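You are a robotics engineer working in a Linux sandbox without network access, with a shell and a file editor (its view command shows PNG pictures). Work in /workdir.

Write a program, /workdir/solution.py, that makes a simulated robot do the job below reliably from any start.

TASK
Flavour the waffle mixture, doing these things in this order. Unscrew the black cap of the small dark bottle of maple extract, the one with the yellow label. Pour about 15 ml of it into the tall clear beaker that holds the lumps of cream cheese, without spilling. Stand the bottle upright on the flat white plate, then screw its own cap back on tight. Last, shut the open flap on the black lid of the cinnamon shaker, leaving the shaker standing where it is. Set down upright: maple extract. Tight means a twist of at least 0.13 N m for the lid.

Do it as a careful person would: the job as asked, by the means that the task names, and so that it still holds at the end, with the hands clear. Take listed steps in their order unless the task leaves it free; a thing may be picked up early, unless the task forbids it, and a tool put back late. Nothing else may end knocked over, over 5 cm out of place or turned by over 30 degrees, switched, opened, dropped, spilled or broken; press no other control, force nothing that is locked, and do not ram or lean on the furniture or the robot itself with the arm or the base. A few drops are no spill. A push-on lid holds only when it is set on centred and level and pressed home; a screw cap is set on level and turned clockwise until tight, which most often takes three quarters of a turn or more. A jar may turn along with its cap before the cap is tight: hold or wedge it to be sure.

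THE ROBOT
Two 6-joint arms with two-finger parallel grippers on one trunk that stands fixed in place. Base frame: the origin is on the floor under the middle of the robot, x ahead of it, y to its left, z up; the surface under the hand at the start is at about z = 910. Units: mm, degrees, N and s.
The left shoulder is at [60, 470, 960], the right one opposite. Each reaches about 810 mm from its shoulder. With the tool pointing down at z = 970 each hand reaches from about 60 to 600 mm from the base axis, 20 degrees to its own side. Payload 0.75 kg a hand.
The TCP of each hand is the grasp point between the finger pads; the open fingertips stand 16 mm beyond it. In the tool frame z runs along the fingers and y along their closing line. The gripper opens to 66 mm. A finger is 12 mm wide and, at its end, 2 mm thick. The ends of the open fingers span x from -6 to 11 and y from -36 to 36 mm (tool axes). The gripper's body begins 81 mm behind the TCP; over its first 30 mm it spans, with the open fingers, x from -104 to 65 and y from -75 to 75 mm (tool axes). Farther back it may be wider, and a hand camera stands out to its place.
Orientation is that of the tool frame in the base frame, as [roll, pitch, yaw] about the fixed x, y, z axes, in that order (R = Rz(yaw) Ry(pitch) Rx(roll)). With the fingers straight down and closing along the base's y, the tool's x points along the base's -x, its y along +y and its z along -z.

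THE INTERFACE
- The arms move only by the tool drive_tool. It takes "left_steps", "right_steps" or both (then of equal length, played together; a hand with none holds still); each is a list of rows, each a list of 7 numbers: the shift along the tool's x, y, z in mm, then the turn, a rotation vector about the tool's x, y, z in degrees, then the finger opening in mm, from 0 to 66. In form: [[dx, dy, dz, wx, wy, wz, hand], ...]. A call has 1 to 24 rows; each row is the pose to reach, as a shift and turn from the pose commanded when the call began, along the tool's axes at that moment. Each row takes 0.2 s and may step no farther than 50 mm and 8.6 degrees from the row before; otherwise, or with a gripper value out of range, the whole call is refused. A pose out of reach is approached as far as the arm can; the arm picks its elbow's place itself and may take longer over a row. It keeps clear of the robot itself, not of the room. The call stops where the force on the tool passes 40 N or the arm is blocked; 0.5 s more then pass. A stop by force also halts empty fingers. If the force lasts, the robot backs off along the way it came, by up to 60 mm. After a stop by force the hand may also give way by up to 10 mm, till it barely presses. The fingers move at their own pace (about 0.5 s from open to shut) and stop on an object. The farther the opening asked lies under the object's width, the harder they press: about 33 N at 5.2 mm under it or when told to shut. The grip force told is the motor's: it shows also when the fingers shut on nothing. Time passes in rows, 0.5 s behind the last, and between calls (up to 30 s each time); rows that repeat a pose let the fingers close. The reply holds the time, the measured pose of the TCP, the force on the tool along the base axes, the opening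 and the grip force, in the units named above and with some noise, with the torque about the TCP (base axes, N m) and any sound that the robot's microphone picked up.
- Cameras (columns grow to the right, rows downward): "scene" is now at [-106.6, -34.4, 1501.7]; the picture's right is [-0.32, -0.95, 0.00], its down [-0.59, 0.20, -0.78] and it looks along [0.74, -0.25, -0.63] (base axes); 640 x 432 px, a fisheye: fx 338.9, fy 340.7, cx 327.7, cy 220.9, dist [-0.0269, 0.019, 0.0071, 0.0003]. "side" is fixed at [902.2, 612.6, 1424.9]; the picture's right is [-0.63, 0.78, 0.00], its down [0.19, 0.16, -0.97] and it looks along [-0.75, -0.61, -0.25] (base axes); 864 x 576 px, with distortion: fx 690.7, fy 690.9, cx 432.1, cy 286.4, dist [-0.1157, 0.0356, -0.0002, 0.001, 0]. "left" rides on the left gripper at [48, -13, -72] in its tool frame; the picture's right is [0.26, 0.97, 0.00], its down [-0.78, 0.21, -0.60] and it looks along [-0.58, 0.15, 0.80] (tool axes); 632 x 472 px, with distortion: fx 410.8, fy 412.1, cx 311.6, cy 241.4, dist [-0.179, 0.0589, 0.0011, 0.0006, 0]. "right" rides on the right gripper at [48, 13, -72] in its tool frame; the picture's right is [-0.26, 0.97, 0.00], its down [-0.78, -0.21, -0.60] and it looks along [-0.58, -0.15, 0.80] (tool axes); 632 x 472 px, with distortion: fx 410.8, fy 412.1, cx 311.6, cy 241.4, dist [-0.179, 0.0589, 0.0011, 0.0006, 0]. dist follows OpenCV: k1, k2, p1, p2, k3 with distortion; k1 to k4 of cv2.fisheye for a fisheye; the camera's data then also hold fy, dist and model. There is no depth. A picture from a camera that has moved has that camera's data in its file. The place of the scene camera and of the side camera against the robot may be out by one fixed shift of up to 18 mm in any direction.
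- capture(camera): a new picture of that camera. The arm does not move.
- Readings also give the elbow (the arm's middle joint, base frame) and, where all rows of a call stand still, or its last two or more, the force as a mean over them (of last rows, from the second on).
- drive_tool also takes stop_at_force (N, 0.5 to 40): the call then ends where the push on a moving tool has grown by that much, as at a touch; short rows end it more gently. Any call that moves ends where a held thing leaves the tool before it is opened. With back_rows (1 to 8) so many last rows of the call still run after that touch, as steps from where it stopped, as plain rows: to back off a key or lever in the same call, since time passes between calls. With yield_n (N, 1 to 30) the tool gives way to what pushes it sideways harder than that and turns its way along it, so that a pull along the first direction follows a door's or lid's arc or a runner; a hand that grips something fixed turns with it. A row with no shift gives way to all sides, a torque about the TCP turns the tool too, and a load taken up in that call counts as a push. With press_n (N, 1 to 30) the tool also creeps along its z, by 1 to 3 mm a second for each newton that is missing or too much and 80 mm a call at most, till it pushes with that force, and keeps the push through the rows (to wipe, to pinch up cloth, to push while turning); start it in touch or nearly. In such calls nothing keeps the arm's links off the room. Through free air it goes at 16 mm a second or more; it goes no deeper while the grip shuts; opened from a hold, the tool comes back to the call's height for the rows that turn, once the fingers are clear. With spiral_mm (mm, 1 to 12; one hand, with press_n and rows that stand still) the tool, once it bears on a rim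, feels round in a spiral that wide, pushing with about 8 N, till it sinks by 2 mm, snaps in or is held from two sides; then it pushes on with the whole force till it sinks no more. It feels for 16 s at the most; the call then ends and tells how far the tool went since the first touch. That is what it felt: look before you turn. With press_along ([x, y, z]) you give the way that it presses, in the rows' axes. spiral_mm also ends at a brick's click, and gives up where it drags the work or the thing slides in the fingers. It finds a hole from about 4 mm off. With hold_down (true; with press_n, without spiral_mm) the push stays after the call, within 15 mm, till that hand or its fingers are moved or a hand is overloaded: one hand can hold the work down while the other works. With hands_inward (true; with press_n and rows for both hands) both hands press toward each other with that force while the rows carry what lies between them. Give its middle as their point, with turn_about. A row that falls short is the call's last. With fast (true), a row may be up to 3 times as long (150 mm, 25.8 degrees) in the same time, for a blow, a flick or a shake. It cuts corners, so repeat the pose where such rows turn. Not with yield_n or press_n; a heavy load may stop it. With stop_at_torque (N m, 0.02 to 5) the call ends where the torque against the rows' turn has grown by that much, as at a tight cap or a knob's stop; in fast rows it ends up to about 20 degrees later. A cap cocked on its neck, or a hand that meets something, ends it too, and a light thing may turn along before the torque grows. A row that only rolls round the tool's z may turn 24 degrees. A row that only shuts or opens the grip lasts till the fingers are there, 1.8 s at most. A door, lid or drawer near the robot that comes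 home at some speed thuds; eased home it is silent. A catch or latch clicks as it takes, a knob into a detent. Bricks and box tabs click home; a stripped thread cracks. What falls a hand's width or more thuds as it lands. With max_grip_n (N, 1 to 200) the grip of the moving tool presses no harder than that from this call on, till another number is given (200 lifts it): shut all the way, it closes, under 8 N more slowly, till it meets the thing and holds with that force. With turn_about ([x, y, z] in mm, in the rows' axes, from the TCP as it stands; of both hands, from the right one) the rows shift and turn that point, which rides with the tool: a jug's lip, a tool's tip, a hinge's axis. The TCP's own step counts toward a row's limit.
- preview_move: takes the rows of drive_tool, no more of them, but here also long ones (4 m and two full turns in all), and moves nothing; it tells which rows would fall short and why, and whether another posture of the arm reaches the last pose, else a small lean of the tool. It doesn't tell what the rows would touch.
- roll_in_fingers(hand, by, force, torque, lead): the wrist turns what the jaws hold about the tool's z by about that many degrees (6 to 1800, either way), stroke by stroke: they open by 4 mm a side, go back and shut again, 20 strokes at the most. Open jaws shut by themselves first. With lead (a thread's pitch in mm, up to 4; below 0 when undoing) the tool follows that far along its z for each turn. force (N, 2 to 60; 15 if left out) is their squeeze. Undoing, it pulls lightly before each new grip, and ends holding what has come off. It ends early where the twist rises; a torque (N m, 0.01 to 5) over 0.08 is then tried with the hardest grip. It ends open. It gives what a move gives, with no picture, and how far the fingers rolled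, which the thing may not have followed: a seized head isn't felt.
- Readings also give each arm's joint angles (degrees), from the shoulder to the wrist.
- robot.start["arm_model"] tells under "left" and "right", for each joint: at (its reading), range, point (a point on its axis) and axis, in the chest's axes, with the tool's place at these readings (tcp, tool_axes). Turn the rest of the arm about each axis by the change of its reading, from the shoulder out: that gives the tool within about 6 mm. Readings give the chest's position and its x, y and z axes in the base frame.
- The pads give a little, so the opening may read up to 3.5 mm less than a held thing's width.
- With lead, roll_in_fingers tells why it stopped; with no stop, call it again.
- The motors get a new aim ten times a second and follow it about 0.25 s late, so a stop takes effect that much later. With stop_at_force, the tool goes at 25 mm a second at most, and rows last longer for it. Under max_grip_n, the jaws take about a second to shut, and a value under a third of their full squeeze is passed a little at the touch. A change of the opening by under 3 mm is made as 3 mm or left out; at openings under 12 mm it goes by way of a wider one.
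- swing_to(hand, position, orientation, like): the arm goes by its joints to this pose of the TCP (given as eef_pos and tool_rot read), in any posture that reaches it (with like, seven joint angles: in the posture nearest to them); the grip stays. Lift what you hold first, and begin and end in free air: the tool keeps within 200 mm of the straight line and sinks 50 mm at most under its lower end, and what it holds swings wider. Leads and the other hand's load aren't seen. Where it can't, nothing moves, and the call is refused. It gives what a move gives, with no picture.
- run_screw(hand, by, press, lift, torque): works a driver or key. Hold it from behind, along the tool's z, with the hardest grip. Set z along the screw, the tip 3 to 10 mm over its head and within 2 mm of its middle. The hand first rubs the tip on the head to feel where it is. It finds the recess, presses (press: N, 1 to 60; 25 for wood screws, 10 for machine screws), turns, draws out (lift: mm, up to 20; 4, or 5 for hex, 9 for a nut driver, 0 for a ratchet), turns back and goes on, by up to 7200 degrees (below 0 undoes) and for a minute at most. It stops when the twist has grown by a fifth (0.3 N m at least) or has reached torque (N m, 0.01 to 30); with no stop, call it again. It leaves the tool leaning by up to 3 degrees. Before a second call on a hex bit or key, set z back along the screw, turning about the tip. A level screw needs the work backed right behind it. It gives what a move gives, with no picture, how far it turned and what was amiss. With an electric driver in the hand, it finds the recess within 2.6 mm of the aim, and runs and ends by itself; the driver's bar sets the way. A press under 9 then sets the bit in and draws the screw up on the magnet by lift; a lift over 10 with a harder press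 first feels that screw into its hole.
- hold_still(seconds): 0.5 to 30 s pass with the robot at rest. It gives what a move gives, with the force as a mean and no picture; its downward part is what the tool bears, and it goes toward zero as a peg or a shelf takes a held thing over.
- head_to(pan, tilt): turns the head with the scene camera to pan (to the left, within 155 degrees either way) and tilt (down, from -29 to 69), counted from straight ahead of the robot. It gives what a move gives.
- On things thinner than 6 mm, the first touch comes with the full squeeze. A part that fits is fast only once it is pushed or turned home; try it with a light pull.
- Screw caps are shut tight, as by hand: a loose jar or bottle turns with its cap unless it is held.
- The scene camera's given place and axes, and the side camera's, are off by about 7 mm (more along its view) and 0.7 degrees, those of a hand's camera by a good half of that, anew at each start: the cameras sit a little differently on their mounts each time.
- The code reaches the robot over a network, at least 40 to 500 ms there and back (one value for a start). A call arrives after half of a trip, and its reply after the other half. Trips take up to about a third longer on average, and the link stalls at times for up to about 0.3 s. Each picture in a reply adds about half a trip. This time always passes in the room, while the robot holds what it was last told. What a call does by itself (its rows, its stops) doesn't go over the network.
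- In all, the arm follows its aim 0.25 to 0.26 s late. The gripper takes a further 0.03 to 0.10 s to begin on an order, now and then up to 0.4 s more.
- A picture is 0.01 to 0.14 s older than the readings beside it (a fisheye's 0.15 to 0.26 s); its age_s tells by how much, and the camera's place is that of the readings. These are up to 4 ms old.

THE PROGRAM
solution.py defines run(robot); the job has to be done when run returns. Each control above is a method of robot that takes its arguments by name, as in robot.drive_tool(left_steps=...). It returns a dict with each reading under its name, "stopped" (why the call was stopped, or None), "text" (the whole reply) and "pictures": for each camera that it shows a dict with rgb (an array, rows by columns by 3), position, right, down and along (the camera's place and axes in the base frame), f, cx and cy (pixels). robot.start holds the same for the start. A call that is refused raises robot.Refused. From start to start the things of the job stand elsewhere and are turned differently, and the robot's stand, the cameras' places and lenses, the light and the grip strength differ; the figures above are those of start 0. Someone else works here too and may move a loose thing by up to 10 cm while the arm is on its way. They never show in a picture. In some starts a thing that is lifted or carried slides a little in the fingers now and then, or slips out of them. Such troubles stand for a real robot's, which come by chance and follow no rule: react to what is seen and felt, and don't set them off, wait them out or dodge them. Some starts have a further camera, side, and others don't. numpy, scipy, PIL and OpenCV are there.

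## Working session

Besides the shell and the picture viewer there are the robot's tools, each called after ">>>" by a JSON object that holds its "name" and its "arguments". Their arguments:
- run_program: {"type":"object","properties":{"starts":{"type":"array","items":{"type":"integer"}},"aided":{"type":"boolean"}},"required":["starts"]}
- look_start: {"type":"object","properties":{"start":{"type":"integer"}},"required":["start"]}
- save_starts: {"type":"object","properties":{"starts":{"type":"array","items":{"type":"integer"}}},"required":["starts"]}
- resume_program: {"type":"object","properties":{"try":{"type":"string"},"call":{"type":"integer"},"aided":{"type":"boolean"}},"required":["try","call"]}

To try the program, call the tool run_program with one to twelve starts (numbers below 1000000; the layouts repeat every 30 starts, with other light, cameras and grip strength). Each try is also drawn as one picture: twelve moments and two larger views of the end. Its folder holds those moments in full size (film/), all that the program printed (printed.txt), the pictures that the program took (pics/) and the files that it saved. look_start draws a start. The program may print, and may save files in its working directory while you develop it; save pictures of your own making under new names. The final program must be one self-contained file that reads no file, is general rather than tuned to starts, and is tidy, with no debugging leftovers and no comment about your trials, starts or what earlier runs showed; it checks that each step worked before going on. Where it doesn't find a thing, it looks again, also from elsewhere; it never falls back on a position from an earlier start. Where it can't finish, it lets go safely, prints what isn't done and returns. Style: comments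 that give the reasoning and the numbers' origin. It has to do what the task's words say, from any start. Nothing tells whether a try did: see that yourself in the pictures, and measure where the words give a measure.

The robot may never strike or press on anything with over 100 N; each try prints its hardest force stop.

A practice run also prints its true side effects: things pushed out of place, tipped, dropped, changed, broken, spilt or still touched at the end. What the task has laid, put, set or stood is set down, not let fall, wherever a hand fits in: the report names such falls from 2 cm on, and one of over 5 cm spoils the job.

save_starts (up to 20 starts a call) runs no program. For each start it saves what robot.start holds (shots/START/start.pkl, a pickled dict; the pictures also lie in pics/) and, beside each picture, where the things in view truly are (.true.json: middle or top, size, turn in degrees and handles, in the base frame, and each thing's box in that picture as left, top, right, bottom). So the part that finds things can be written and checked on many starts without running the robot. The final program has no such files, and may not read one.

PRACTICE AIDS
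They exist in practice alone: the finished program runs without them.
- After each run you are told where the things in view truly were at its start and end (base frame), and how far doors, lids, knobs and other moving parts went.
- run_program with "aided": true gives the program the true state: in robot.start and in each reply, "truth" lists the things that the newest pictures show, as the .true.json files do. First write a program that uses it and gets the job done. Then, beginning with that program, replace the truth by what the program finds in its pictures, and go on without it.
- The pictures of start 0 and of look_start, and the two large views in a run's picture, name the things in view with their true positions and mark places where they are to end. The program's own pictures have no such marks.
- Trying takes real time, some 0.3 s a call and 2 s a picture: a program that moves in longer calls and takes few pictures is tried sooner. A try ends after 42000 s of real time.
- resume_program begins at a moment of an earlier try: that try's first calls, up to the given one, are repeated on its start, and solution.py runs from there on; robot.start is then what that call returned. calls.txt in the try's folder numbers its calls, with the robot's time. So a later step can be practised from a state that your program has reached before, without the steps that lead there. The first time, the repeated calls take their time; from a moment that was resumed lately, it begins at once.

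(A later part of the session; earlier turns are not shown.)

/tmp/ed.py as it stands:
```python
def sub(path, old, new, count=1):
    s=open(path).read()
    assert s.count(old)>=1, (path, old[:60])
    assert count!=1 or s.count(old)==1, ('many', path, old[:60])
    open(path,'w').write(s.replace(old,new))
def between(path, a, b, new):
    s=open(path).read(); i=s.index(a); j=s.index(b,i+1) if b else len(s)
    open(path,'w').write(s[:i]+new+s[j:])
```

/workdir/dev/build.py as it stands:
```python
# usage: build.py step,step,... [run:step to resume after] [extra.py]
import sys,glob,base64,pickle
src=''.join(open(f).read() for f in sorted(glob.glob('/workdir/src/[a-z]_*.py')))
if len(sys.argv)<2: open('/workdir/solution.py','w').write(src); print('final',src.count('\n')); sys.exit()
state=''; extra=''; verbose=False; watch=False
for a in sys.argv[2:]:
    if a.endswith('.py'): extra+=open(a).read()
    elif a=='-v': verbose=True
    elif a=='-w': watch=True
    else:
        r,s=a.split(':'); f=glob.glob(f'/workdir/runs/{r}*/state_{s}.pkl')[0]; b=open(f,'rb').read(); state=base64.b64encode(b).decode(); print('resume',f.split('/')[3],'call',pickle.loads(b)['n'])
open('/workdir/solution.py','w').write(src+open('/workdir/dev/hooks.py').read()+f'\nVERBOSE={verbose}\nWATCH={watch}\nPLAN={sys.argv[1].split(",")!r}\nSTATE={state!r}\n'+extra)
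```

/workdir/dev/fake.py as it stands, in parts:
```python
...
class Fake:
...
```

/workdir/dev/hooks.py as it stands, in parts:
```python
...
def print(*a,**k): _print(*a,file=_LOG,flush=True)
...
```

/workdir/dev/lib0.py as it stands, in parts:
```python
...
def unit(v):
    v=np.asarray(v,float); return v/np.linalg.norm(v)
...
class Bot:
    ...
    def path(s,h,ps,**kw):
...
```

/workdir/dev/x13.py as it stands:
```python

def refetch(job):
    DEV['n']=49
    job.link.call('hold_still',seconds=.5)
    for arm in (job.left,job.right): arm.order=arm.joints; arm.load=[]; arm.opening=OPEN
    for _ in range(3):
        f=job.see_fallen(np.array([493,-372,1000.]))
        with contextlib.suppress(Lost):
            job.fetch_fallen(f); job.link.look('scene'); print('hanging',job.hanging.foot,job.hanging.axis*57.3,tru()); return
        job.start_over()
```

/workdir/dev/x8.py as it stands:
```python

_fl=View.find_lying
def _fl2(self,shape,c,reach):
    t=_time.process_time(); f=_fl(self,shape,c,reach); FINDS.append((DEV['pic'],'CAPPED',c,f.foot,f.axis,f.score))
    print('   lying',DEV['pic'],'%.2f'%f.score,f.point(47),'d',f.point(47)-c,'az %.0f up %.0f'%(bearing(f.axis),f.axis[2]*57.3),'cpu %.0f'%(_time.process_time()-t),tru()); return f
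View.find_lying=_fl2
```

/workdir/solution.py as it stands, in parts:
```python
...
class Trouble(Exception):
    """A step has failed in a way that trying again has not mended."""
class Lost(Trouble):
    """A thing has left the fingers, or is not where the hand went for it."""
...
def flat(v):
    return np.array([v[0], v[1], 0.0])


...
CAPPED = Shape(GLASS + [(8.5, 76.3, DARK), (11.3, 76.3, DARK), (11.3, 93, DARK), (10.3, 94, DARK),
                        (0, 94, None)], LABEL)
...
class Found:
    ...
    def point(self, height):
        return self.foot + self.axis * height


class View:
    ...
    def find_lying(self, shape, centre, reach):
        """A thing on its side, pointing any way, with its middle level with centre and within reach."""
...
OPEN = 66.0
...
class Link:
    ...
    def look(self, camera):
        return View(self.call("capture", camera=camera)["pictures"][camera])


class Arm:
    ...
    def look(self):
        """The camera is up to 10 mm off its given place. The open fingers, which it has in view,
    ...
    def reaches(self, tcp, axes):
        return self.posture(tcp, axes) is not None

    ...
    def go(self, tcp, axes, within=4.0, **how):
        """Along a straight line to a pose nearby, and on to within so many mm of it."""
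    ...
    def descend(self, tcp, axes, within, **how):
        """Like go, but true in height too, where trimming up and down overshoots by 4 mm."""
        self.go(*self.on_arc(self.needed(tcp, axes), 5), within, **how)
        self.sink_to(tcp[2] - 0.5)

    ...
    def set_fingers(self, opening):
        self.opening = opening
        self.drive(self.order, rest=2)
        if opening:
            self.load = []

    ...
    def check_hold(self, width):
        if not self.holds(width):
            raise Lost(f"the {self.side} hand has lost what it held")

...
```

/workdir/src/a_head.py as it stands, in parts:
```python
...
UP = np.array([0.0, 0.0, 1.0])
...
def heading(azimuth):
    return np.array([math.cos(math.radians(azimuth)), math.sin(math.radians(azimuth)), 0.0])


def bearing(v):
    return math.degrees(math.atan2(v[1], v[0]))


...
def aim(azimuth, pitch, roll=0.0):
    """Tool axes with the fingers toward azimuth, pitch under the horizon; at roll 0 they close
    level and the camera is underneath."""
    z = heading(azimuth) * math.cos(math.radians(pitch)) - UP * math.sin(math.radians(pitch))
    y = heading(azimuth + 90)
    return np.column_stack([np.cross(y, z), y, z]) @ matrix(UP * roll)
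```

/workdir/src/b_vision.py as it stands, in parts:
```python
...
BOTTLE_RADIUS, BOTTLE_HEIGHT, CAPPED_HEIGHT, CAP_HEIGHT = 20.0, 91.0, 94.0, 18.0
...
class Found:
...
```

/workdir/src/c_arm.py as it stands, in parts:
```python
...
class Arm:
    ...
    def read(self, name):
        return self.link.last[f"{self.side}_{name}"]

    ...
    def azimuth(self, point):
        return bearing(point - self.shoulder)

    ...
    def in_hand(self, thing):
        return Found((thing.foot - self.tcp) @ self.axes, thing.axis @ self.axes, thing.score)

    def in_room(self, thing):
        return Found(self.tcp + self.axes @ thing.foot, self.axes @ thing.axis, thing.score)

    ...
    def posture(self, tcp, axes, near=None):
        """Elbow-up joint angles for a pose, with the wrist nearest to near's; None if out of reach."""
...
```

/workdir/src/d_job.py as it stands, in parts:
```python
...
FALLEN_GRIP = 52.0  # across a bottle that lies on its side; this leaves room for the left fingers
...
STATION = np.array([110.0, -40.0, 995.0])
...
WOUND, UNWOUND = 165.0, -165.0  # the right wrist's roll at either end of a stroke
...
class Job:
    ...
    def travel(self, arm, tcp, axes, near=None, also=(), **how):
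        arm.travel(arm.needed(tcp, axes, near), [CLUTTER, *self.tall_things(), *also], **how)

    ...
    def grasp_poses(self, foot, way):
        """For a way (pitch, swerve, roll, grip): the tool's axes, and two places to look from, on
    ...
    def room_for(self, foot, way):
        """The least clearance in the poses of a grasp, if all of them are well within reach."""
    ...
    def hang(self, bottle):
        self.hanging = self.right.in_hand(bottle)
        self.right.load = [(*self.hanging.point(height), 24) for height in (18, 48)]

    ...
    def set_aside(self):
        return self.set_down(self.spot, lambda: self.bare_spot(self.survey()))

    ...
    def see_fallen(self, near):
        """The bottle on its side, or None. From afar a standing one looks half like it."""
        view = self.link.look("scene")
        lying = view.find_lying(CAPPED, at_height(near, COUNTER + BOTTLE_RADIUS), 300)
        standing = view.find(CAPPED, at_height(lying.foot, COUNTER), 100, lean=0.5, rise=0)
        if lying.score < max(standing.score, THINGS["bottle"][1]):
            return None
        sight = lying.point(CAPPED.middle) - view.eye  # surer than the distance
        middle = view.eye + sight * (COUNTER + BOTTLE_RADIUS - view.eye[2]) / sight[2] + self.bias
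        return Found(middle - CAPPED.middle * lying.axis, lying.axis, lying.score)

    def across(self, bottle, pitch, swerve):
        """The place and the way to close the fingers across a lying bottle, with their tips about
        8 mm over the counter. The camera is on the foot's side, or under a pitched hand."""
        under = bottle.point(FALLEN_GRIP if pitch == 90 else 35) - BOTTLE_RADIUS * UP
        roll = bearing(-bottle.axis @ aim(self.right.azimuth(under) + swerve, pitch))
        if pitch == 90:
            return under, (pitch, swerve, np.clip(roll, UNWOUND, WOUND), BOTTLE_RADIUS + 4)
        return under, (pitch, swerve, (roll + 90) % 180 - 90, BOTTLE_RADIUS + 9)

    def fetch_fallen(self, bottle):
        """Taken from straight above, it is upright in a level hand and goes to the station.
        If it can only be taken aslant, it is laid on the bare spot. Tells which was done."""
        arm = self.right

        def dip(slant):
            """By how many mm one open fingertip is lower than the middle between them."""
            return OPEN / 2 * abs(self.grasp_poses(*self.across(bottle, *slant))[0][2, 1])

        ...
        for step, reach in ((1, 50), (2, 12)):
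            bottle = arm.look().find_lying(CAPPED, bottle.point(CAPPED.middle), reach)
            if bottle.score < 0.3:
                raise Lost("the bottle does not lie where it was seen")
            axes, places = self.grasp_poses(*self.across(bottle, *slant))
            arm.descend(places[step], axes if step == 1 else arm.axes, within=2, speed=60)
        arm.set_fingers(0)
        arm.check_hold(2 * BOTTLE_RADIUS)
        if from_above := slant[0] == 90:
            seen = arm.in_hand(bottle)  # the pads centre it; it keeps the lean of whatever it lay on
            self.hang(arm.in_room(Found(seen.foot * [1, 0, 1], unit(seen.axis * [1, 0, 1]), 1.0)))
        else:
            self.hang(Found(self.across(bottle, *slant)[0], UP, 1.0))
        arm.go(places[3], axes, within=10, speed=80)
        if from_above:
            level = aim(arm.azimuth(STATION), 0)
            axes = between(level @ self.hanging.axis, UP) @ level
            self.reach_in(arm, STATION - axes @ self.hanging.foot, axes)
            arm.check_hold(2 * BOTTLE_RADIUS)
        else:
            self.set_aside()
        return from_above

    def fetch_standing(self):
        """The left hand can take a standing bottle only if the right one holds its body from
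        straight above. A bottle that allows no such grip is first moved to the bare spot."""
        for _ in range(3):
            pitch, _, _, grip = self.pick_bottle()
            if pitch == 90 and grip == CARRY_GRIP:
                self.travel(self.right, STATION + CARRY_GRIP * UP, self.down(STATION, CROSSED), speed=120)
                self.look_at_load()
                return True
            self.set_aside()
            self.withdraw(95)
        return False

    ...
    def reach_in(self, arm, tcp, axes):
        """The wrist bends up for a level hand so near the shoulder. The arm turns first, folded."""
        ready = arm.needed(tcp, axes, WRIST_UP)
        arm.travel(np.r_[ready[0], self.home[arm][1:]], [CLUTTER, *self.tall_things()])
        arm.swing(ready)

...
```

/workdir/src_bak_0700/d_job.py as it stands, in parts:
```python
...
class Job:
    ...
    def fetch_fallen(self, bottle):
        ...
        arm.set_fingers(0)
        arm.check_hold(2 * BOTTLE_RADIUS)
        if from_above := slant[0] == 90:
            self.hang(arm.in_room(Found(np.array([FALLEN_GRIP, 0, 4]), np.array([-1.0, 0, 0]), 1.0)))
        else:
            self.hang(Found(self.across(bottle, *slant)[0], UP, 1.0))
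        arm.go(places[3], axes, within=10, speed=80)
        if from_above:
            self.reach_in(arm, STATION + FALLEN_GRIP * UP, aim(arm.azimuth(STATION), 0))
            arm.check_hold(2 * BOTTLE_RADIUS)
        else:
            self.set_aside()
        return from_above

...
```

```bash
cd /workdir; cat > /tmp/e.py <<'E'
exec(open('/tmp/ed.py').read())
sub('src/d_job.py','''        if from_above := slant[0] == 90:
            seen = arm.in_hand(bottle)  # the pads centre it; it keeps the lean of whatever it lay on
            self.hang(arm.in_room(Found(seen.foot * [1, 0, 1], unit(seen.axis * [1, 0, 1]), 1.0)))
''','''        if from_above := slant[0] == 90:
            self.hang(arm.in_room(Found(np.array([FALLEN_GRIP, 0, 4]), np.array([-1.0, 0, 0]), 1.0)))
''')
sub('src/d_job.py','''            level = aim(arm.azimuth(STATION), 0)
            axes = between(level @ self.hanging.axis, UP) @ level
            self.reach_in(arm, STATION - axes @ self.hanging.foot, axes)
''','''            self.reach_in(arm, STATION + FALLEN_GRIP * UP, aim(arm.azimuth(STATION), 0))
''')
sub('src/d_job.py','''        roll = bearing(-bottle.axis @ aim(self.right.azimuth(under) + swerve, pitch))
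        if pitch == 90:
            return under, (pitch, swerve, np.clip(roll, UNWOUND, WOUND), BOTTLE_RADIUS + 4)
''','''        roll = bearing(-bottle.axis @ aim(self.right.azimuth(under) + swerve, pitch))
        if pitch == 90:  # square to the bottle, which slopes where one end rests on something
            slope = math.degrees(math.asin(bottle.axis[2]))
            return under, (90 - slope, -np.clip(roll, UNWOUND, WOUND), 0, BOTTLE_RADIUS + 4)
''')
E
python3 /tmp/e.py; cat > /tmp/t.py <<'E'
import sys; sys.path.insert(0,'/workdir/dev')
from fake import *
job=Job(Fake(1)); job.seen=dict(beaker=np.array([419,-100,910.]),shaker=np.array([480,80,910.]),plate=np.array([445,-391,910.]))
for az in range(-180,180,45):
  for sl in (-17,0,17):
    ax=heading(az)*math.cos(math.radians(sl))+UP*math.sin(math.radians(sl)); b=Found(np.array([490,-373,940.])-47*ax,ax,1)
    f,way=job.across(b,90,0); axes,pl=job.grasp_poses(f,way)
    print(az,sl,np.array(way),'axis in tool',ax@axes*57.3,'foot',(b.foot-pl[2])@axes,'room %.0f'%job.room_for(f,way),job.right.posture(pl[2],axes,job.home[job.right]))
E
python3 /tmp/t.py; grep -h "lying (.*'scene'" runs/0[56]*/log.txt | sed 's/.*az/az/' | cut -c1-80
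```

```text
-180 -17 [107. 165.   0.  24.] axis in tool [-57.3   2.    0. ] foot [53.1 -1.9  4.2] room 139 [  15.2    8.   104.7   -6.5   51.2 -159.3]
-180 0 [ 90. 165.   0.  24.] axis in tool [-57.3   2.1   0. ] foot [52.  -1.9  4. ] room 148 [  12.9   17.7   88.6   -0.    73.7 -165. ]
-180 17 [ 73. 165.   0.  24.] axis in tool [-57.3   2.   -0. ] foot [50.8 -1.9  4.2] room -inf [  11.    29.6   71.     3.8   95.9 -167. ]
-135 -17 [ 107.  -147.4    0.    24. ] axis in tool [-57.3  -0.    0. ] foot [53.2 -0.   4.2] room 178 [  7.5   9.6 102.5  12.6  54.9 136.4]
-135 0 [  90.  -147.4    0.    24. ] axis in tool [-57.3   0.    0. ] foot [52. -0.  4.] room 146 [ 12.4  17.8  88.4   0.   73.7 147.3]
-135 17 [  73.  -147.4    0.    24. ] axis in tool [-57.3  -0.    0. ] foot [50.8 -0.   4.2] room -inf [ 16.2  28.4  73.1  -8.1  93.4 151.7]
-90 -17 [ 107.  -102.1    0.    24. ] axis in tool [-57.3   0.    0. ] foot [53.2  0.   4.2] room 181 [ 4.2 17.4 91.1 18.  71.1 88.3]
-90 0 [  90.  -102.1    0.    24. ] axis in tool [-57.3   0.    0. ] foot [52.  0.  4.] room 125 [ 12.1  18.4  87.5   0.   74.1 102. ]
-90 17 [  73.  -102.1    0.    24. ] axis in tool [-57.3   0.    0. ] foot [50.8  0.   4.2] room 73 [ 19.6  21.9  83.6 -16.2  80.7 113. ]
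-45 -17 [107.  -57.2   0.   24. ] axis in tool [-57.3   0.    0. ] foot [53.2 -0.   4.2] room 182 [ 6.1 26.5 76.9 13.2 87.7 49.2]
-45 0 [ 90.  -57.2   0.   24. ] axis in tool [-57.3   0.    0. ] foot [52. -0.  4.] room 136 [12.2 19.1 86.5  0.  74.5 57.1]
-45 17 [ 73.  -57.2   0.   24. ] axis in tool [-57.3   0.   -0. ] foot [50.8 -0.   4.2] room 95 [ 19.3  14.1  95.5 -17.   63.9  70.9]
0 -17 [107.  -12.6   0.   24. ] axis in tool [-57.3   0.    0. ] foot [53.2 -0.   4.2] room 163 [11.1 31.9 67.8  3.3 97.1 11. ]
0 0 [ 90.  -12.6   0.   24. ] axis in tool [-57.3   0.    0. ] foot [52. -0.  4.] room 147 [12.6 19.5 85.8  0.  74.7 12.5]
0 17 [ 73.  -12.6   0.   24. ] axis in tool [-57.3   0.    0. ] foot [50.8 -0.   4.2] room 139 [ 14.6   9.3 102.3  -5.3  52.1  17.2]
45 -17 [107.  32.   0.  24.] axis in tool [-57.3  -0.    0. ] foot [53.2  0.   4.2] room 134 [ 16.8  30.3  70.5  -8.   94.3 -27.8]
45 0 [90.  31.9  0.  24. ] axis in tool [-57.3  -0.    0. ] foot [52. -0.  4.] room 153 [ 13.1  19.4  86.   -0.   74.6 -32. ]
45 17 [73. 32.  0. 24.] axis in tool [-57.3  -0.   -0. ] foot [50.8  0.   4.2] room 173 [  8.4  10.8 100.3  12.1  55.8 -42.4]
90 -17 [107.   76.7   0.   24. ] axis in tool [-57.3   0.    0. ] foot [53.2 -0.   4.2] room 83 [ 20.7  22.7  83.  -16.1  80.9 -65.9]
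90 0 [90.  76.6  0.  24. ] axis in tool [-57.3   0.    0. ] foot [52. -0.  4.] room 115 [ 13.4  18.8  86.9  -0.   74.3 -76.7]
90 17 [73.  76.7  0.  24. ] axis in tool [-57.3   0.    0. ] foot [50.8 -0.   4.2] room 150 [  5.5  17.4  90.6  17.9  71.2 -90.3]
135 -17 [107.  121.8   0.   24. ] axis in tool [-57.3   0.    0. ] foot [53.2  0.   4.2] room 102 [  20.5   13.6   96.9  -17.4   63.4 -107.6]
135 0 [ 90.  121.7   0.   24. ] axis in tool [-57.3   0.    0. ] foot [52. -0.  4.] room 126 [  13.3   18.1   88.    -0.    73.9 -121.8]
135 17 [ 73.  121.8   0.   24. ] axis in tool [-57.3   0.    0. ] foot [50.8  0.   4.2] room 156 [   7.    25.1   78.5   13.3   87.1 -130. ]
az -16 up -1 cpu 6 maple  [498.0, -187.0, 955.0] y-22.0 t0 | lid [498.0, -187.0,
az -9 up 3 cpu 8 maple  [458.0, -90.0, 955.0] y66.0 t0 | lid [458.0, -90.0, 995.
az -14 up -0 cpu 12 maple  [345.0, -128.0, 955.0] y-43.0 t0 | lid [345.0, -128.0
az -13 up -3 cpu 13 maple  [315.0, -106.0, 955.0] y-44.0 t0 | lid [315.0, -106.0
az 2 up 1 cpu 12 maple  [392.0, -154.0, 930.0] y-87.0 t90 | lid [432.0, -152.0, 
az 37 up 4 cpu 12 maple  [411.0, -139.0, 930.0] y121.0 t90 | lid [446.0, -118.0,
az 61 up 1 cpu 7 maple  [600.0, -88.0, 930.0] y-31.0 t90 | lid [621.0, -54.0, 93
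az -12 up 2 cpu 12 maple  [374.0, -114.0, 955.0] y-31.0 t0 | lid [374.0, -114.0,
az 88 up -0 cpu 8 maple  [352.0, -63.0, 930.0] y-1.0 t90 | lid [353.0, -23.0, 93
az -47 up 0 cpu 6 maple  [440.0, -540.0, 955.0] y93.0 t0 | lid [440.0, -540.0, 9
az -11 up 0 cpu 9 maple  [610.0, -68.0, 930.0] y81.0 t90 | lid [649.0, -74.0, 93
az 2 up 4 cpu 11 maple  [454.0, 6.0, 955.0] y-57.0 t0 | lid [454.0, 6.0, 995.0] 
az -40 up 4 cpu 7 maple  [466.0, -460.0, 955.0] y-105.0 t0 | lid [466.0, -460.0,
az 135 up 1 cpu 9 maple  [541.0, -145.0, 955.0] y66.0 t0 | lid [541.0, -145.0, 9
az 135 up 1 cpu 7 maple  [528.0, -160.0, 955.0] y68.0 t0 | lid [528.0, -160.0, 9
az -47 up 1 cpu 9 maple  [599.0, -46.0, 930.0] y44.0 t90 | lid [627.0, -75.0, 93
az -10 up 0 cpu 13 maple  [432.0, 81.0, 955.0] y-3.0 t0 | lid [432.0, 81.0, 995.
az -10 up 1 cpu 13 maple  [427.0, 75.0, 955.0] y-3.0 t0 | lid [427.0, 75.0, 995.
az -10 up 1 cpu 16 maple  [422.0, 69.0, 955.0] y-2.0 t0 | lid [422.0, 69.0, 995.
az 40 up 0 cpu 9 maple  [562.0, -139.0, 955.0] y100.0 t0 | lid [562.0, -139.0, 9
az 13 up -4 cpu 14 maple  [311.0, -161.0, 20.0] y-151.0 t90 | lid [274.0, -157.0
az -135 up -3 cpu 14 maple  [329.0, -249.0, 930.0] y131.0 t90 | lid [299.0, -276
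az -2 up 0 cpu 14 maple  [351.0, 37.0, 955.0] y-133.0 t0 | lid [351.0, 37.0, 995
az -12 up 0 cpu 14 maple  [362.0, 6.0, 955.0] y-28.0 t0 | lid [362.0, 6.0, 995.0
az -158 up -8 cpu 10 maple  [459.0, -184.0, 930.0] y-74.0 t90 | lid [421.0, -195
az -159 up -8 cpu 10 maple  [453.0, -174.0, 930.0] y-76.0 t90 | lid [414.0, -184
az 174 up -5 cpu 7 maple  [434.0, -545.0, 930.0] y-102.0 t90 | lid [395.0, -536.
az -142 up -4 cpu 8 maple  [595.0, -173.0, 930.0] y121.0 t90 | lid [560.0, -193.
az 173 up -5 cpu 8 maple  [419.0, -582.0, 930.0] y74.0 t90 | lid [380.0, -571.0,
az 1 up 5 cpu 11 maple  [467.0, -13.0, 955.0] y120.0 t0 | lid [467.0, -13.0, 995
az 160 up -3 cpu 7 maple  [374.0, -527.0, 930.0] y65.0 t90 | lid [338.0, -510.0,
az 13 up -4 cpu 13 maple  [128.0, 195.0, 65.0] y-131.0 t90 | lid [297.0, 172.0, 
az -172 up -7 cpu 7 maple  [327.0, -397.0, 930.0] y91.0 t90 | lid [287.0, -398.0
az -139 up -8 cpu 5 maple  [493.0, -355.0, 943.0] y-106.0 t109 | lid [468.0, -38
az -139 up -7 cpu 4 maple  [486.0, -360.0, 941.0] y-99.0 t107 | lid [461.0, -389
az -10 up 3 cpu 6 maple  [450.0, -88.0, 955.0] y-12.0 t0 | lid [450.0, -88.0, 99
az -43 up 3 cpu 7 maple  [503.0, -49.0, 930.0] y49.0 t90 | lid [533.0, -75.0, 93
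az -32 up 2 cpu 7 maple  [496.0, -46.0, 930.0] y58.0 t90 | lid [530.0, -67.0, 93
az 13 up 4 cpu 6 maple  [431.0, -404.0, 930.0] y99.0 t90 | lid [470.0, -398.0, 9
az -139 up -8 cpu 6 maple  [486.0, -360.0, 941.0] y-99.0 t107 | lid [461.0, -389
```

```bash
cd /workdir; cat > /tmp/e.py <<'E'
exec(open('/tmp/ed.py').read())
between('src/d_job.py','    def fetch_fallen(self, bottle):','    def fetch_standing(self):','''    def choose_slant(self, bottle):
        """The pitch and swerve to take a lying bottle: from above, or with the fingertips nearly level."""

        def dip(slant):
            """By how many mm one open fingertip is lower than the middle between them."""
            return OPEN / 2 * abs(self.grasp_poses(*self.across(bottle, *slant))[0][2, 1])

        for slant in [(90, 0), *sorted(itertools.product((75, 62, 50), range(-60, 61, 10)), key=dip)]:
            if dip(slant) < 10 and self.room_for(*self.across(bottle, *slant)) > 0:
                return slant
        raise Trouble("no room or reach to take the fallen bottle")

    def see_lying(self, bottle, reach):
        found = self.right.look().find_lying(CAPPED, bottle.point(CAPPED.middle), reach)
        if found.score < 0.3:
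            raise Lost("the bottle does not lie where it was seen")
        return found

    def fetch_fallen(self, bottle):
        """Taken from straight above, it is upright in a level hand and goes to the station.
        If it can only be taken aslant, it is laid on the bare spot. Tells which was done."""
        arm = self.right
        for _ in range(2):
            slant = self.choose_slant(bottle)
            axes, places = self.grasp_poses(*self.across(bottle, *slant))
            self.travel(arm, places[0], axes, self.home[arm])
            bottle = self.see_lying(bottle, 50)
            axes, places = self.grasp_poses(*self.across(bottle, *slant))
            if all(arm.reaches(place, axes) for place in places[1:]):
                break
        arm.descend(places[1], axes, within=2, speed=60)
        under, way = self.across(self.see_lying(bottle, 12), *slant)
        grasp, lifted = self.grasp_poses(under, way)[1][2:]
        arm.descend(grasp, arm.axes, within=2, speed=60)
        arm.set_fingers(0)
        arm.check_hold(2 * BOTTLE_RADIUS)
        if from_above := slant[0] == 90:
            self.hang(arm.in_room(Found(np.array([FALLEN_GRIP, 0, 4]), np.array([-1.0, 0, 0]), 1.0)))
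        else:
            self.hang(Found(under, UP, 1.0))
        arm.go(lifted, axes, within=10, speed=80)
        if from_above:
            self.reach_in(arm, STATION + FALLEN_GRIP * UP, aim(arm.azimuth(STATION), 0))
            arm.check_hold(2 * BOTTLE_RADIUS)
        else:
            self.set_aside()
        return from_above

''')
sub('src/d_job.py','''        return Found(middle - CAPPED.middle * lying.axis, lying.axis, lying.score)''','''        axis = unit(flat(lying.axis))  # its slope is up to 8 degrees off in this picture
        return Found(middle - CAPPED.middle * axis, axis, lying.score)''')
E
python3 /tmp/e.py; python3 dev/build.py refetch,hand_to_left,unscrew,park_cap,pour,stand_on_plate 066_start151:fetch_bottle dev/x4.py dev/x8.py dev/x12.py dev/x13.py;  python3 -c "import ast;ast.parse(open('solution.py').read())"
```

```text
resume 066_start151 call 70
```

>>> {"name": "resume_program", "arguments": {"try": "066_start151", "call": 49, "aided": true}}

```text
start 151: the program ran to its end; ended at 320 s after 169 calls; force stops 0; side effects: none; picture: runs/069_start151/film.png
truly, at the start (base frame, mm): maple extract bottle middle [551.0, -137.0, 955.0], turned 64.0 degrees; mixing beaker middle [419.0, -100.0, 1005.0], turned 9.0 degrees; side plate middle [445.0, -391.0, 920.0], turned 161.0 degrees; cinnamon shaker flap middle [479.0, 80.0, 1055.0], turned to 88.0 degrees (shut 0.0, open 110.0); tongs middle [614.0, -531.0, 925.0], turned -90.0 degrees; cream cheese slice middle [421.0, -115.0, 971.0]; blender button middle [675.0, -332.0, 969.0], slid to -0.0 (shut 0.0, open 3.0); stick blender middle [675.0, -441.0, 940.0], turned -90.0 degrees; cream cheese lump middle [415.0, -101.0, 939.0]; lid middle [551.0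, -137.0, 995.0], turned 64.0 degrees
truly, at the end (base frame, mm): maple extract bottle middle [442.0, -394.0, 962.0], turned 87.0 degrees; mixing beaker middle [419.0, -100.0, 1005.0], turned 9.0 degrees; side plate middle [445.0, -391.0, 920.0], turned 161.0 degrees; cinnamon shaker flap middle [479.0, 80.0, 1055.0], turned to 88.0 degrees (shut 0.0, open 110.0); lid middle [423.0, -575.0, 919.0], turned -45.0 degrees; tongs middle [614.0, -531.0, 925.0], turned -90.0 degrees; blender button middle [675.0, -332.0, 969.0], slid to -0.0 (shut 0.0, open 3.0); stick blender middle [675.0, -441.0, 940.0], turned -90.0 degrees; cream cheese slice middle [421.0, -115.0, 971.0]; left gadget drawer middle [547.0, -393.0, 758.0], slid to 0.0 (shut 0.0, open 360.0); cream cheese lump middle [415.0, -101.0, 939.0]; sweetener bottle cap middle [618.0, -115.0, 917.0], turned -90.0 degrees; blender cord middle [795.0, -313.0, 931.0]; berry cup middle [803.0, -155.0, 938.0], turned -90.0 degrees
truly, parts that move: cinnamon shaker flap turns from 0 (shut) to 110 (open) degrees: 88 at the start, 88 to 88 on the way, 88 at the end; blender button slides from 0 (shut) to 3 (open) mm: -0 at the start, -0 to -0 on the way, -0 at the end; left gadget drawer slides from 0 (shut) to 360 (open) mm: 0 at the start, 0 to 0 on the way, 0 at the end; right gadget drawer slides from 0 (shut) to 360 (open) mm: 0 at the start, 0 to 0 on the way, 0 at the end; cutlery drawer slides from 0 (shut) to 360 (open) mm: 0 at the start, 0 to 0 on the way, 0 at the end
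```

```bash
cd /workdir; grep -v "tip \|band" runs/069_start151/log.txt | cut -c1-230 | head -50; grep "tip " runs/069_start151/log.txt | tail -8 | cut -c1-120
```

```text
   lying (51, 'scene') 0.81 [ 505.1 -368.   913.2] d [ 12.1   4.  -16.8] az -139 up -7 cpu 5 maple  [486.0, -360.0, 941.0] y-99.0 t107 | lid [461.0, -389.0, 930.0] y-99.0 t107 | rel 0
   lying (53, 'right') 0.69 [ 490.9 -373.3  940.1] d [-20.3   1.6  10.1] az -133 up -16 cpu 1 maple  [486.0, -360.0, 941.0] y-99.0 t107 | lid [461.0, -389.0, 930.0] y-99.0 t107 | rel 0
   lying (61, 'right') 0.81 [ 489.  -372.1  936.8] d [-1.8  1.2 -3.3] az -132 up -14 cpu 0 maple  [486.0, -360.0, 941.0] y-99.0 t107 | lid [461.0, -389.0, 930.0] y-99.0 t107 | rel 0
   fingers 0 64 right [ 484.6 -376.4  937.1] q [  7.7  10.2 102.5  12.6  54.6 134.9] lead [-0.3  1.2 -0.2  0.3  0.1 -0.1] gap 36.4 F [-0.1, -1.5, 5.3] T 0.1
hanging [52.  0.  4.] [-57.3   0.   -0. ] maple  [101.0, -39.0, 1039.0] y-109.0 t3 | lid [102.0, -41.0, 1079.0] y-109.0 t3 | rel 0
== refetch call 69 t 113.3 real 50 maple  [101.0, -39.0, 1039.0] y-109.0 t3 | lid [102.0, -41.0, 1079.0] y-109.0 t3 | rel 0
   find (72, 'left') LABELLED 0.74 [120.7 -42.1 985.5] d [10.9 -5.5 -6.8] lean [ 3.6 -6.1]
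   find (74, 'left') LABELLED 0.77 [118.3 -42.2 985.8] d [-2.3 -0.1  0.4] lean [ 4.5 -8.2]
   find (77, 'left') LABELLED 0.66 [117.6 -46.1 988.6] d [-0.8 -3.9  2.8] lean [ 3.  -5.6]
   fingers 0 79 left [ 119.4  -48.7 1009.9] q [ 83.   10.3 125.   -1.7 -39.1   3.6] lead [ 0.2 -0.  -0.1 -0.5 -0.7  0.4] gap 33.7 F [1.6, 6.7, 4.1] T -0.13
== hand_to_left call 79 t 129.8 real 22 maple  [100.0, -40.0, 1036.0] y-108.0 t3 | lid [101.0, -42.0, 1076.0] y-108.0 t3 | rel 0
   fingers 66 80 right [ 113.   -40.8 1041.5] q [ 83.1  -5.9 143.    0.5 -46.1  -0.3] lead [ 0.2 -0.3 -0.2 -0.5 -0.4  0.3] gap 65.6 F [2.5, -3.4, 3.0] T 0.07
   fingers 66 85 right [ 110.3  -32.5 1136.5] q [ 83.1  22.7  43.1   0.9 115.3  90. ] lead [ 0.3 -0.2 -0.5 -0.2 -0.   0.2] gap 65.9 F [-2.6, -20.7, -14.8] T -0.06
   find (89, 'right') CAPPED 0.54 [111.2 -41.3 983.8] d [ 2.7 -3.9 -5.5] lean [-1.3 -3.3]
   find (96, 'right') CAPPED 0.43 [111.7 -41.4 983.6] d [ 0.5 -0.1 -0.2] lean [-1.3 -3.3]
   centred CAPPED calls 8 moved [ -0.3 -10.7 -12.2] miss [ 0.  -0.7 -1.6] lean [0.1 0.4] sc 0.43
   fingers 0 97 right [ 110.3  -46.3 1071.1] q [ 83.8  10.9  73.9  -1.2  91.5 165.1] lead [-0.2 -0.1 -0.3  0.   0.1 -0. ] gap 21.4 F [-0.7, -3.1, 3.0] T 0.02
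   hang_cap 16.0
== unscrew call 100 t 167.7 real 48 maple  [98.0, -40.0, 1028.0] y-109.0 t3 | lid [98.0, -42.0, 1091.0] y-139.0 t4 | rel -30
   lower 117 True [ 421.4 -588.3  952.7] by [ -0.3  -0.  -27. ] 
   fingers 66 118 right [ 425.8 -574.5  926.8] q [-16.8   8.9 104.8   1.8  66.1   0.7] lead [-1.3  0.3  0.  -1.7 -0.1 -0.3] gap 63.8 F [0.2, 9.4, 10.3] T -0.16
   stood [ 421.2 -588.3  909.7]
== park_cap call 119 t 193.8 real 35 maple  [98.0, -41.0, 1029.0] y-109.0 t3 | lid [423.0, -575.0, 919.0] y-45.0 t0 | rel 64
   find (129, 'right') BEAKER 0.86 [ 427.5 -112.6  904.2] d [-4.6  1.8 -5.8] lean [-0.5  0.7]
   find (129, 'right') UNCAPPED 0.61 [ 498.8  -46.3 1160.9] d [-0.6 -0.3  1.5] lean [-17.4 -29.8]
   find (132, 'right') BEAKER 0.85 [ 427.5 -112.3  904.3] d [0.  0.3 0.1] lean [-0.8  0.6]
   find (132, 'right') UNCAPPED 0.57 [ 495.   -40.9 1118.8] d [1.  0.1 0.9] lean [-18.1 -29.6]
   find (135, 'right') BEAKER 0.71 [ 426.9 -108.9  905.5] d [-0.7  3.4  1.2] lean [-0.6  0.7]
== pour call 164 t 244.6 real 672 maple  [474.0, -53.0, 1192.0] y-73.0 t17 | lid [423.0, -575.0, 919.0] y-45.0 t0 | rel 28
   find (177, 'right') UNCAPPED 0.56 [111.7 -38.6 973.7] d [ 0.7  7.8 -3.9] lean [-1.2 -5. ]
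   find (183, 'right') UNCAPPED 0.56 [111.7 -38.4 973.2] d [ 0.   0.2 -0.5] lean [-1.2 -5.1]
   centred UNCAPPED calls 7 moved [-0.4  0.5 -8.1] miss [-0.2 -0.1  0.6] lean [ 0.2 -0.1] sc 0.56
   fingers 0 186 right [ 112.3  -43.1 1015.5] q [ 83.2  10.8  84.8  -0.4  79.6 -90.4] lead [-0.  -0.2 -0.   0.  -0.3  0.1] gap 38.0 F [0.0, -0.7, 5.2] T 0.01
   fingers 66 187 left [115.5 -46.8 995.2] q [ 83.4  11.  125.5  -2.1 -37.7   3.6] lead [ 0.1 -0.5 -0.4  0.1  0.1  0. ] gap 65.6 F [1.0, 0.0, 4.8] T -0.05
   find (192, 'right') LABELLED 0.79 [113.5 -41.5 975.9] d [ 1.2 -3.1 14.8] lean [-0.5 -4.5]
   load slid -5.0 [ 0.2  0.6 37.5] [  0.4   0.  -57.3] maple  [97.0, -39.0, 1018.0] y-109.0 t5 | rel 64
   handed back 192 288.9 [ 112.7  -43.7 1013.3] maple  [97.0, -39.0, 1018.0] y-109.0 t5 | lid [423.0, -575.0, 919.0] y-45.0 t0 | rel 64
   find (196, 'right') PLATE_RIM 0.71 [ 445.2 -404.1  913.9] d [-17.6  -6.    3.9] lean [0.  0.2]
   lower 208 True [ 446.4 -404.4  982. ] by [ -2.6  -0.9 -17.6] 
   fingers 66 209 right [ 443.3 -405.7  965. ] q [ 9.4  7.4 99.1  0.2 72.6  0. ] lead [-0.  -1.  -0.4 -0.1  0.1  0. ] gap 66.0 F [-5.1, 0.2, -3.8] T 0.01
   stood [ 444.2 -404.5  926.9]
   find (212, 'right') UNCAPPED 0.38 [ 447.4 -406.3  916.3] d [  3.2  -1.9 -10.6] lean [-0.   1.1]
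   find (217, 'right') UNCAPPED 0.51 [ 447.1 -400.5  916.7] d [-0.2 -0.1  0.3] lean [ 0.1 -0.2]
   centred UNCAPPED calls 6 moved [  4.4   3.3 -22.1] miss [-0.4  0.4  0.1] lean [-0.2  0.3] sc 0.51
== stand_on_plate call 218 t 319.7 real 471 maple  [442.0, -394.0, 962.0] y87.0 t0 | lid [423.0, -575.0, 919.0] y-45.0 t0 | rel -132
   tip 146 t 228.9 tilt 71.1 real 17 maple  [457.0, -61.0, 1152.0] y-61.0 t73 | rel 16
   tip 148 t 230.5 tilt 73.8 real 16 maple  [456.0, -61.0, 1151.0] y-60.0 t76 | rel 15
   tip 150 t 232.0 tilt 76.9 real 19 maple  [456.0, -61.0, 1151.0] y-58.0 t79 | rel 13
   tip 152 t 233.4 tilt 79.4 real 30 maple  [455.0, -61.0, 1150.0] y-57.0 t82 | rel 12
   tip 154 t 235.0 tilt 80.5 real 60 maple  [455.0, -60.0, 1151.0] y-56.0 t83 | rel 11
   tip 156 t 236.5 tilt 82.4 real 60 maple  [455.0, -60.0, 1150.0] y-55.0 t85 | rel 10
   tip 158 t 238.1 tilt 83.7 real 65 maple  [455.0, -60.0, 1150.0] y-55.0 t86 | rel 10
   tip 160 t 239.7 tilt 85.7 real 73 maple  [455.0, -59.0, 1150.0] y-53.0 t88 | rel 8
```

```bash
cd /workdir; ls; wc -l src/*; ls /tmp/ed.py; cat dev/build.py
```

```text
dev
m1.png
m2.png
pics
runs
shots
solution.py
src
src_bak_0100
src_bak_0140
src_bak_0700
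src_bak_1845
src_bak_2230
start0
tab.py
   78 src/a_head.py
  368 src/b_vision.py
  361 src/c_arm.py
  467 src/d_job.py
  116 src/e_pour.py
  195 src/f_cap.py
   60 src/g_flap.py
   37 src/h_run.py
 1682 total
/tmp/ed.py
# usage: build.py step,step,... [run:step to resume after] [extra.py]
import sys,glob,base64,pickle
src=''.join(open(f).read() for f in sorted(glob.glob('/workdir/src/[a-z]_*.py')))
if len(sys.argv)<2: open('/workdir/solution.py','w').write(src); print('final',src.count('\n')); sys.exit()
state=''; extra=''; verbose=False; watch=False
for a in sys.argv[2:]:
    if a.endswith('.py'): extra+=open(a).read()
    elif a=='-v': verbose=True
    elif a=='-w': watch=True
    else:
        r,s=a.split(':'); f=glob.glob(f'/workdir/runs/{r}*/state_{s}.pkl')[0]; b=open(f,'rb').read(); state=base64.b64encode(b).decode(); print('resume',f.split('/')[3],'call',pickle.loads(b)['n'])
open('/workdir/solution.py','w').write(src+open('/workdir/dev/hooks.py').read()+f'\nVERBOSE={verbose}\nWATCH={watch}\nPLAN={sys.argv[1].split(",")!r}\nSTATE={state!r}\n'+extra)
```

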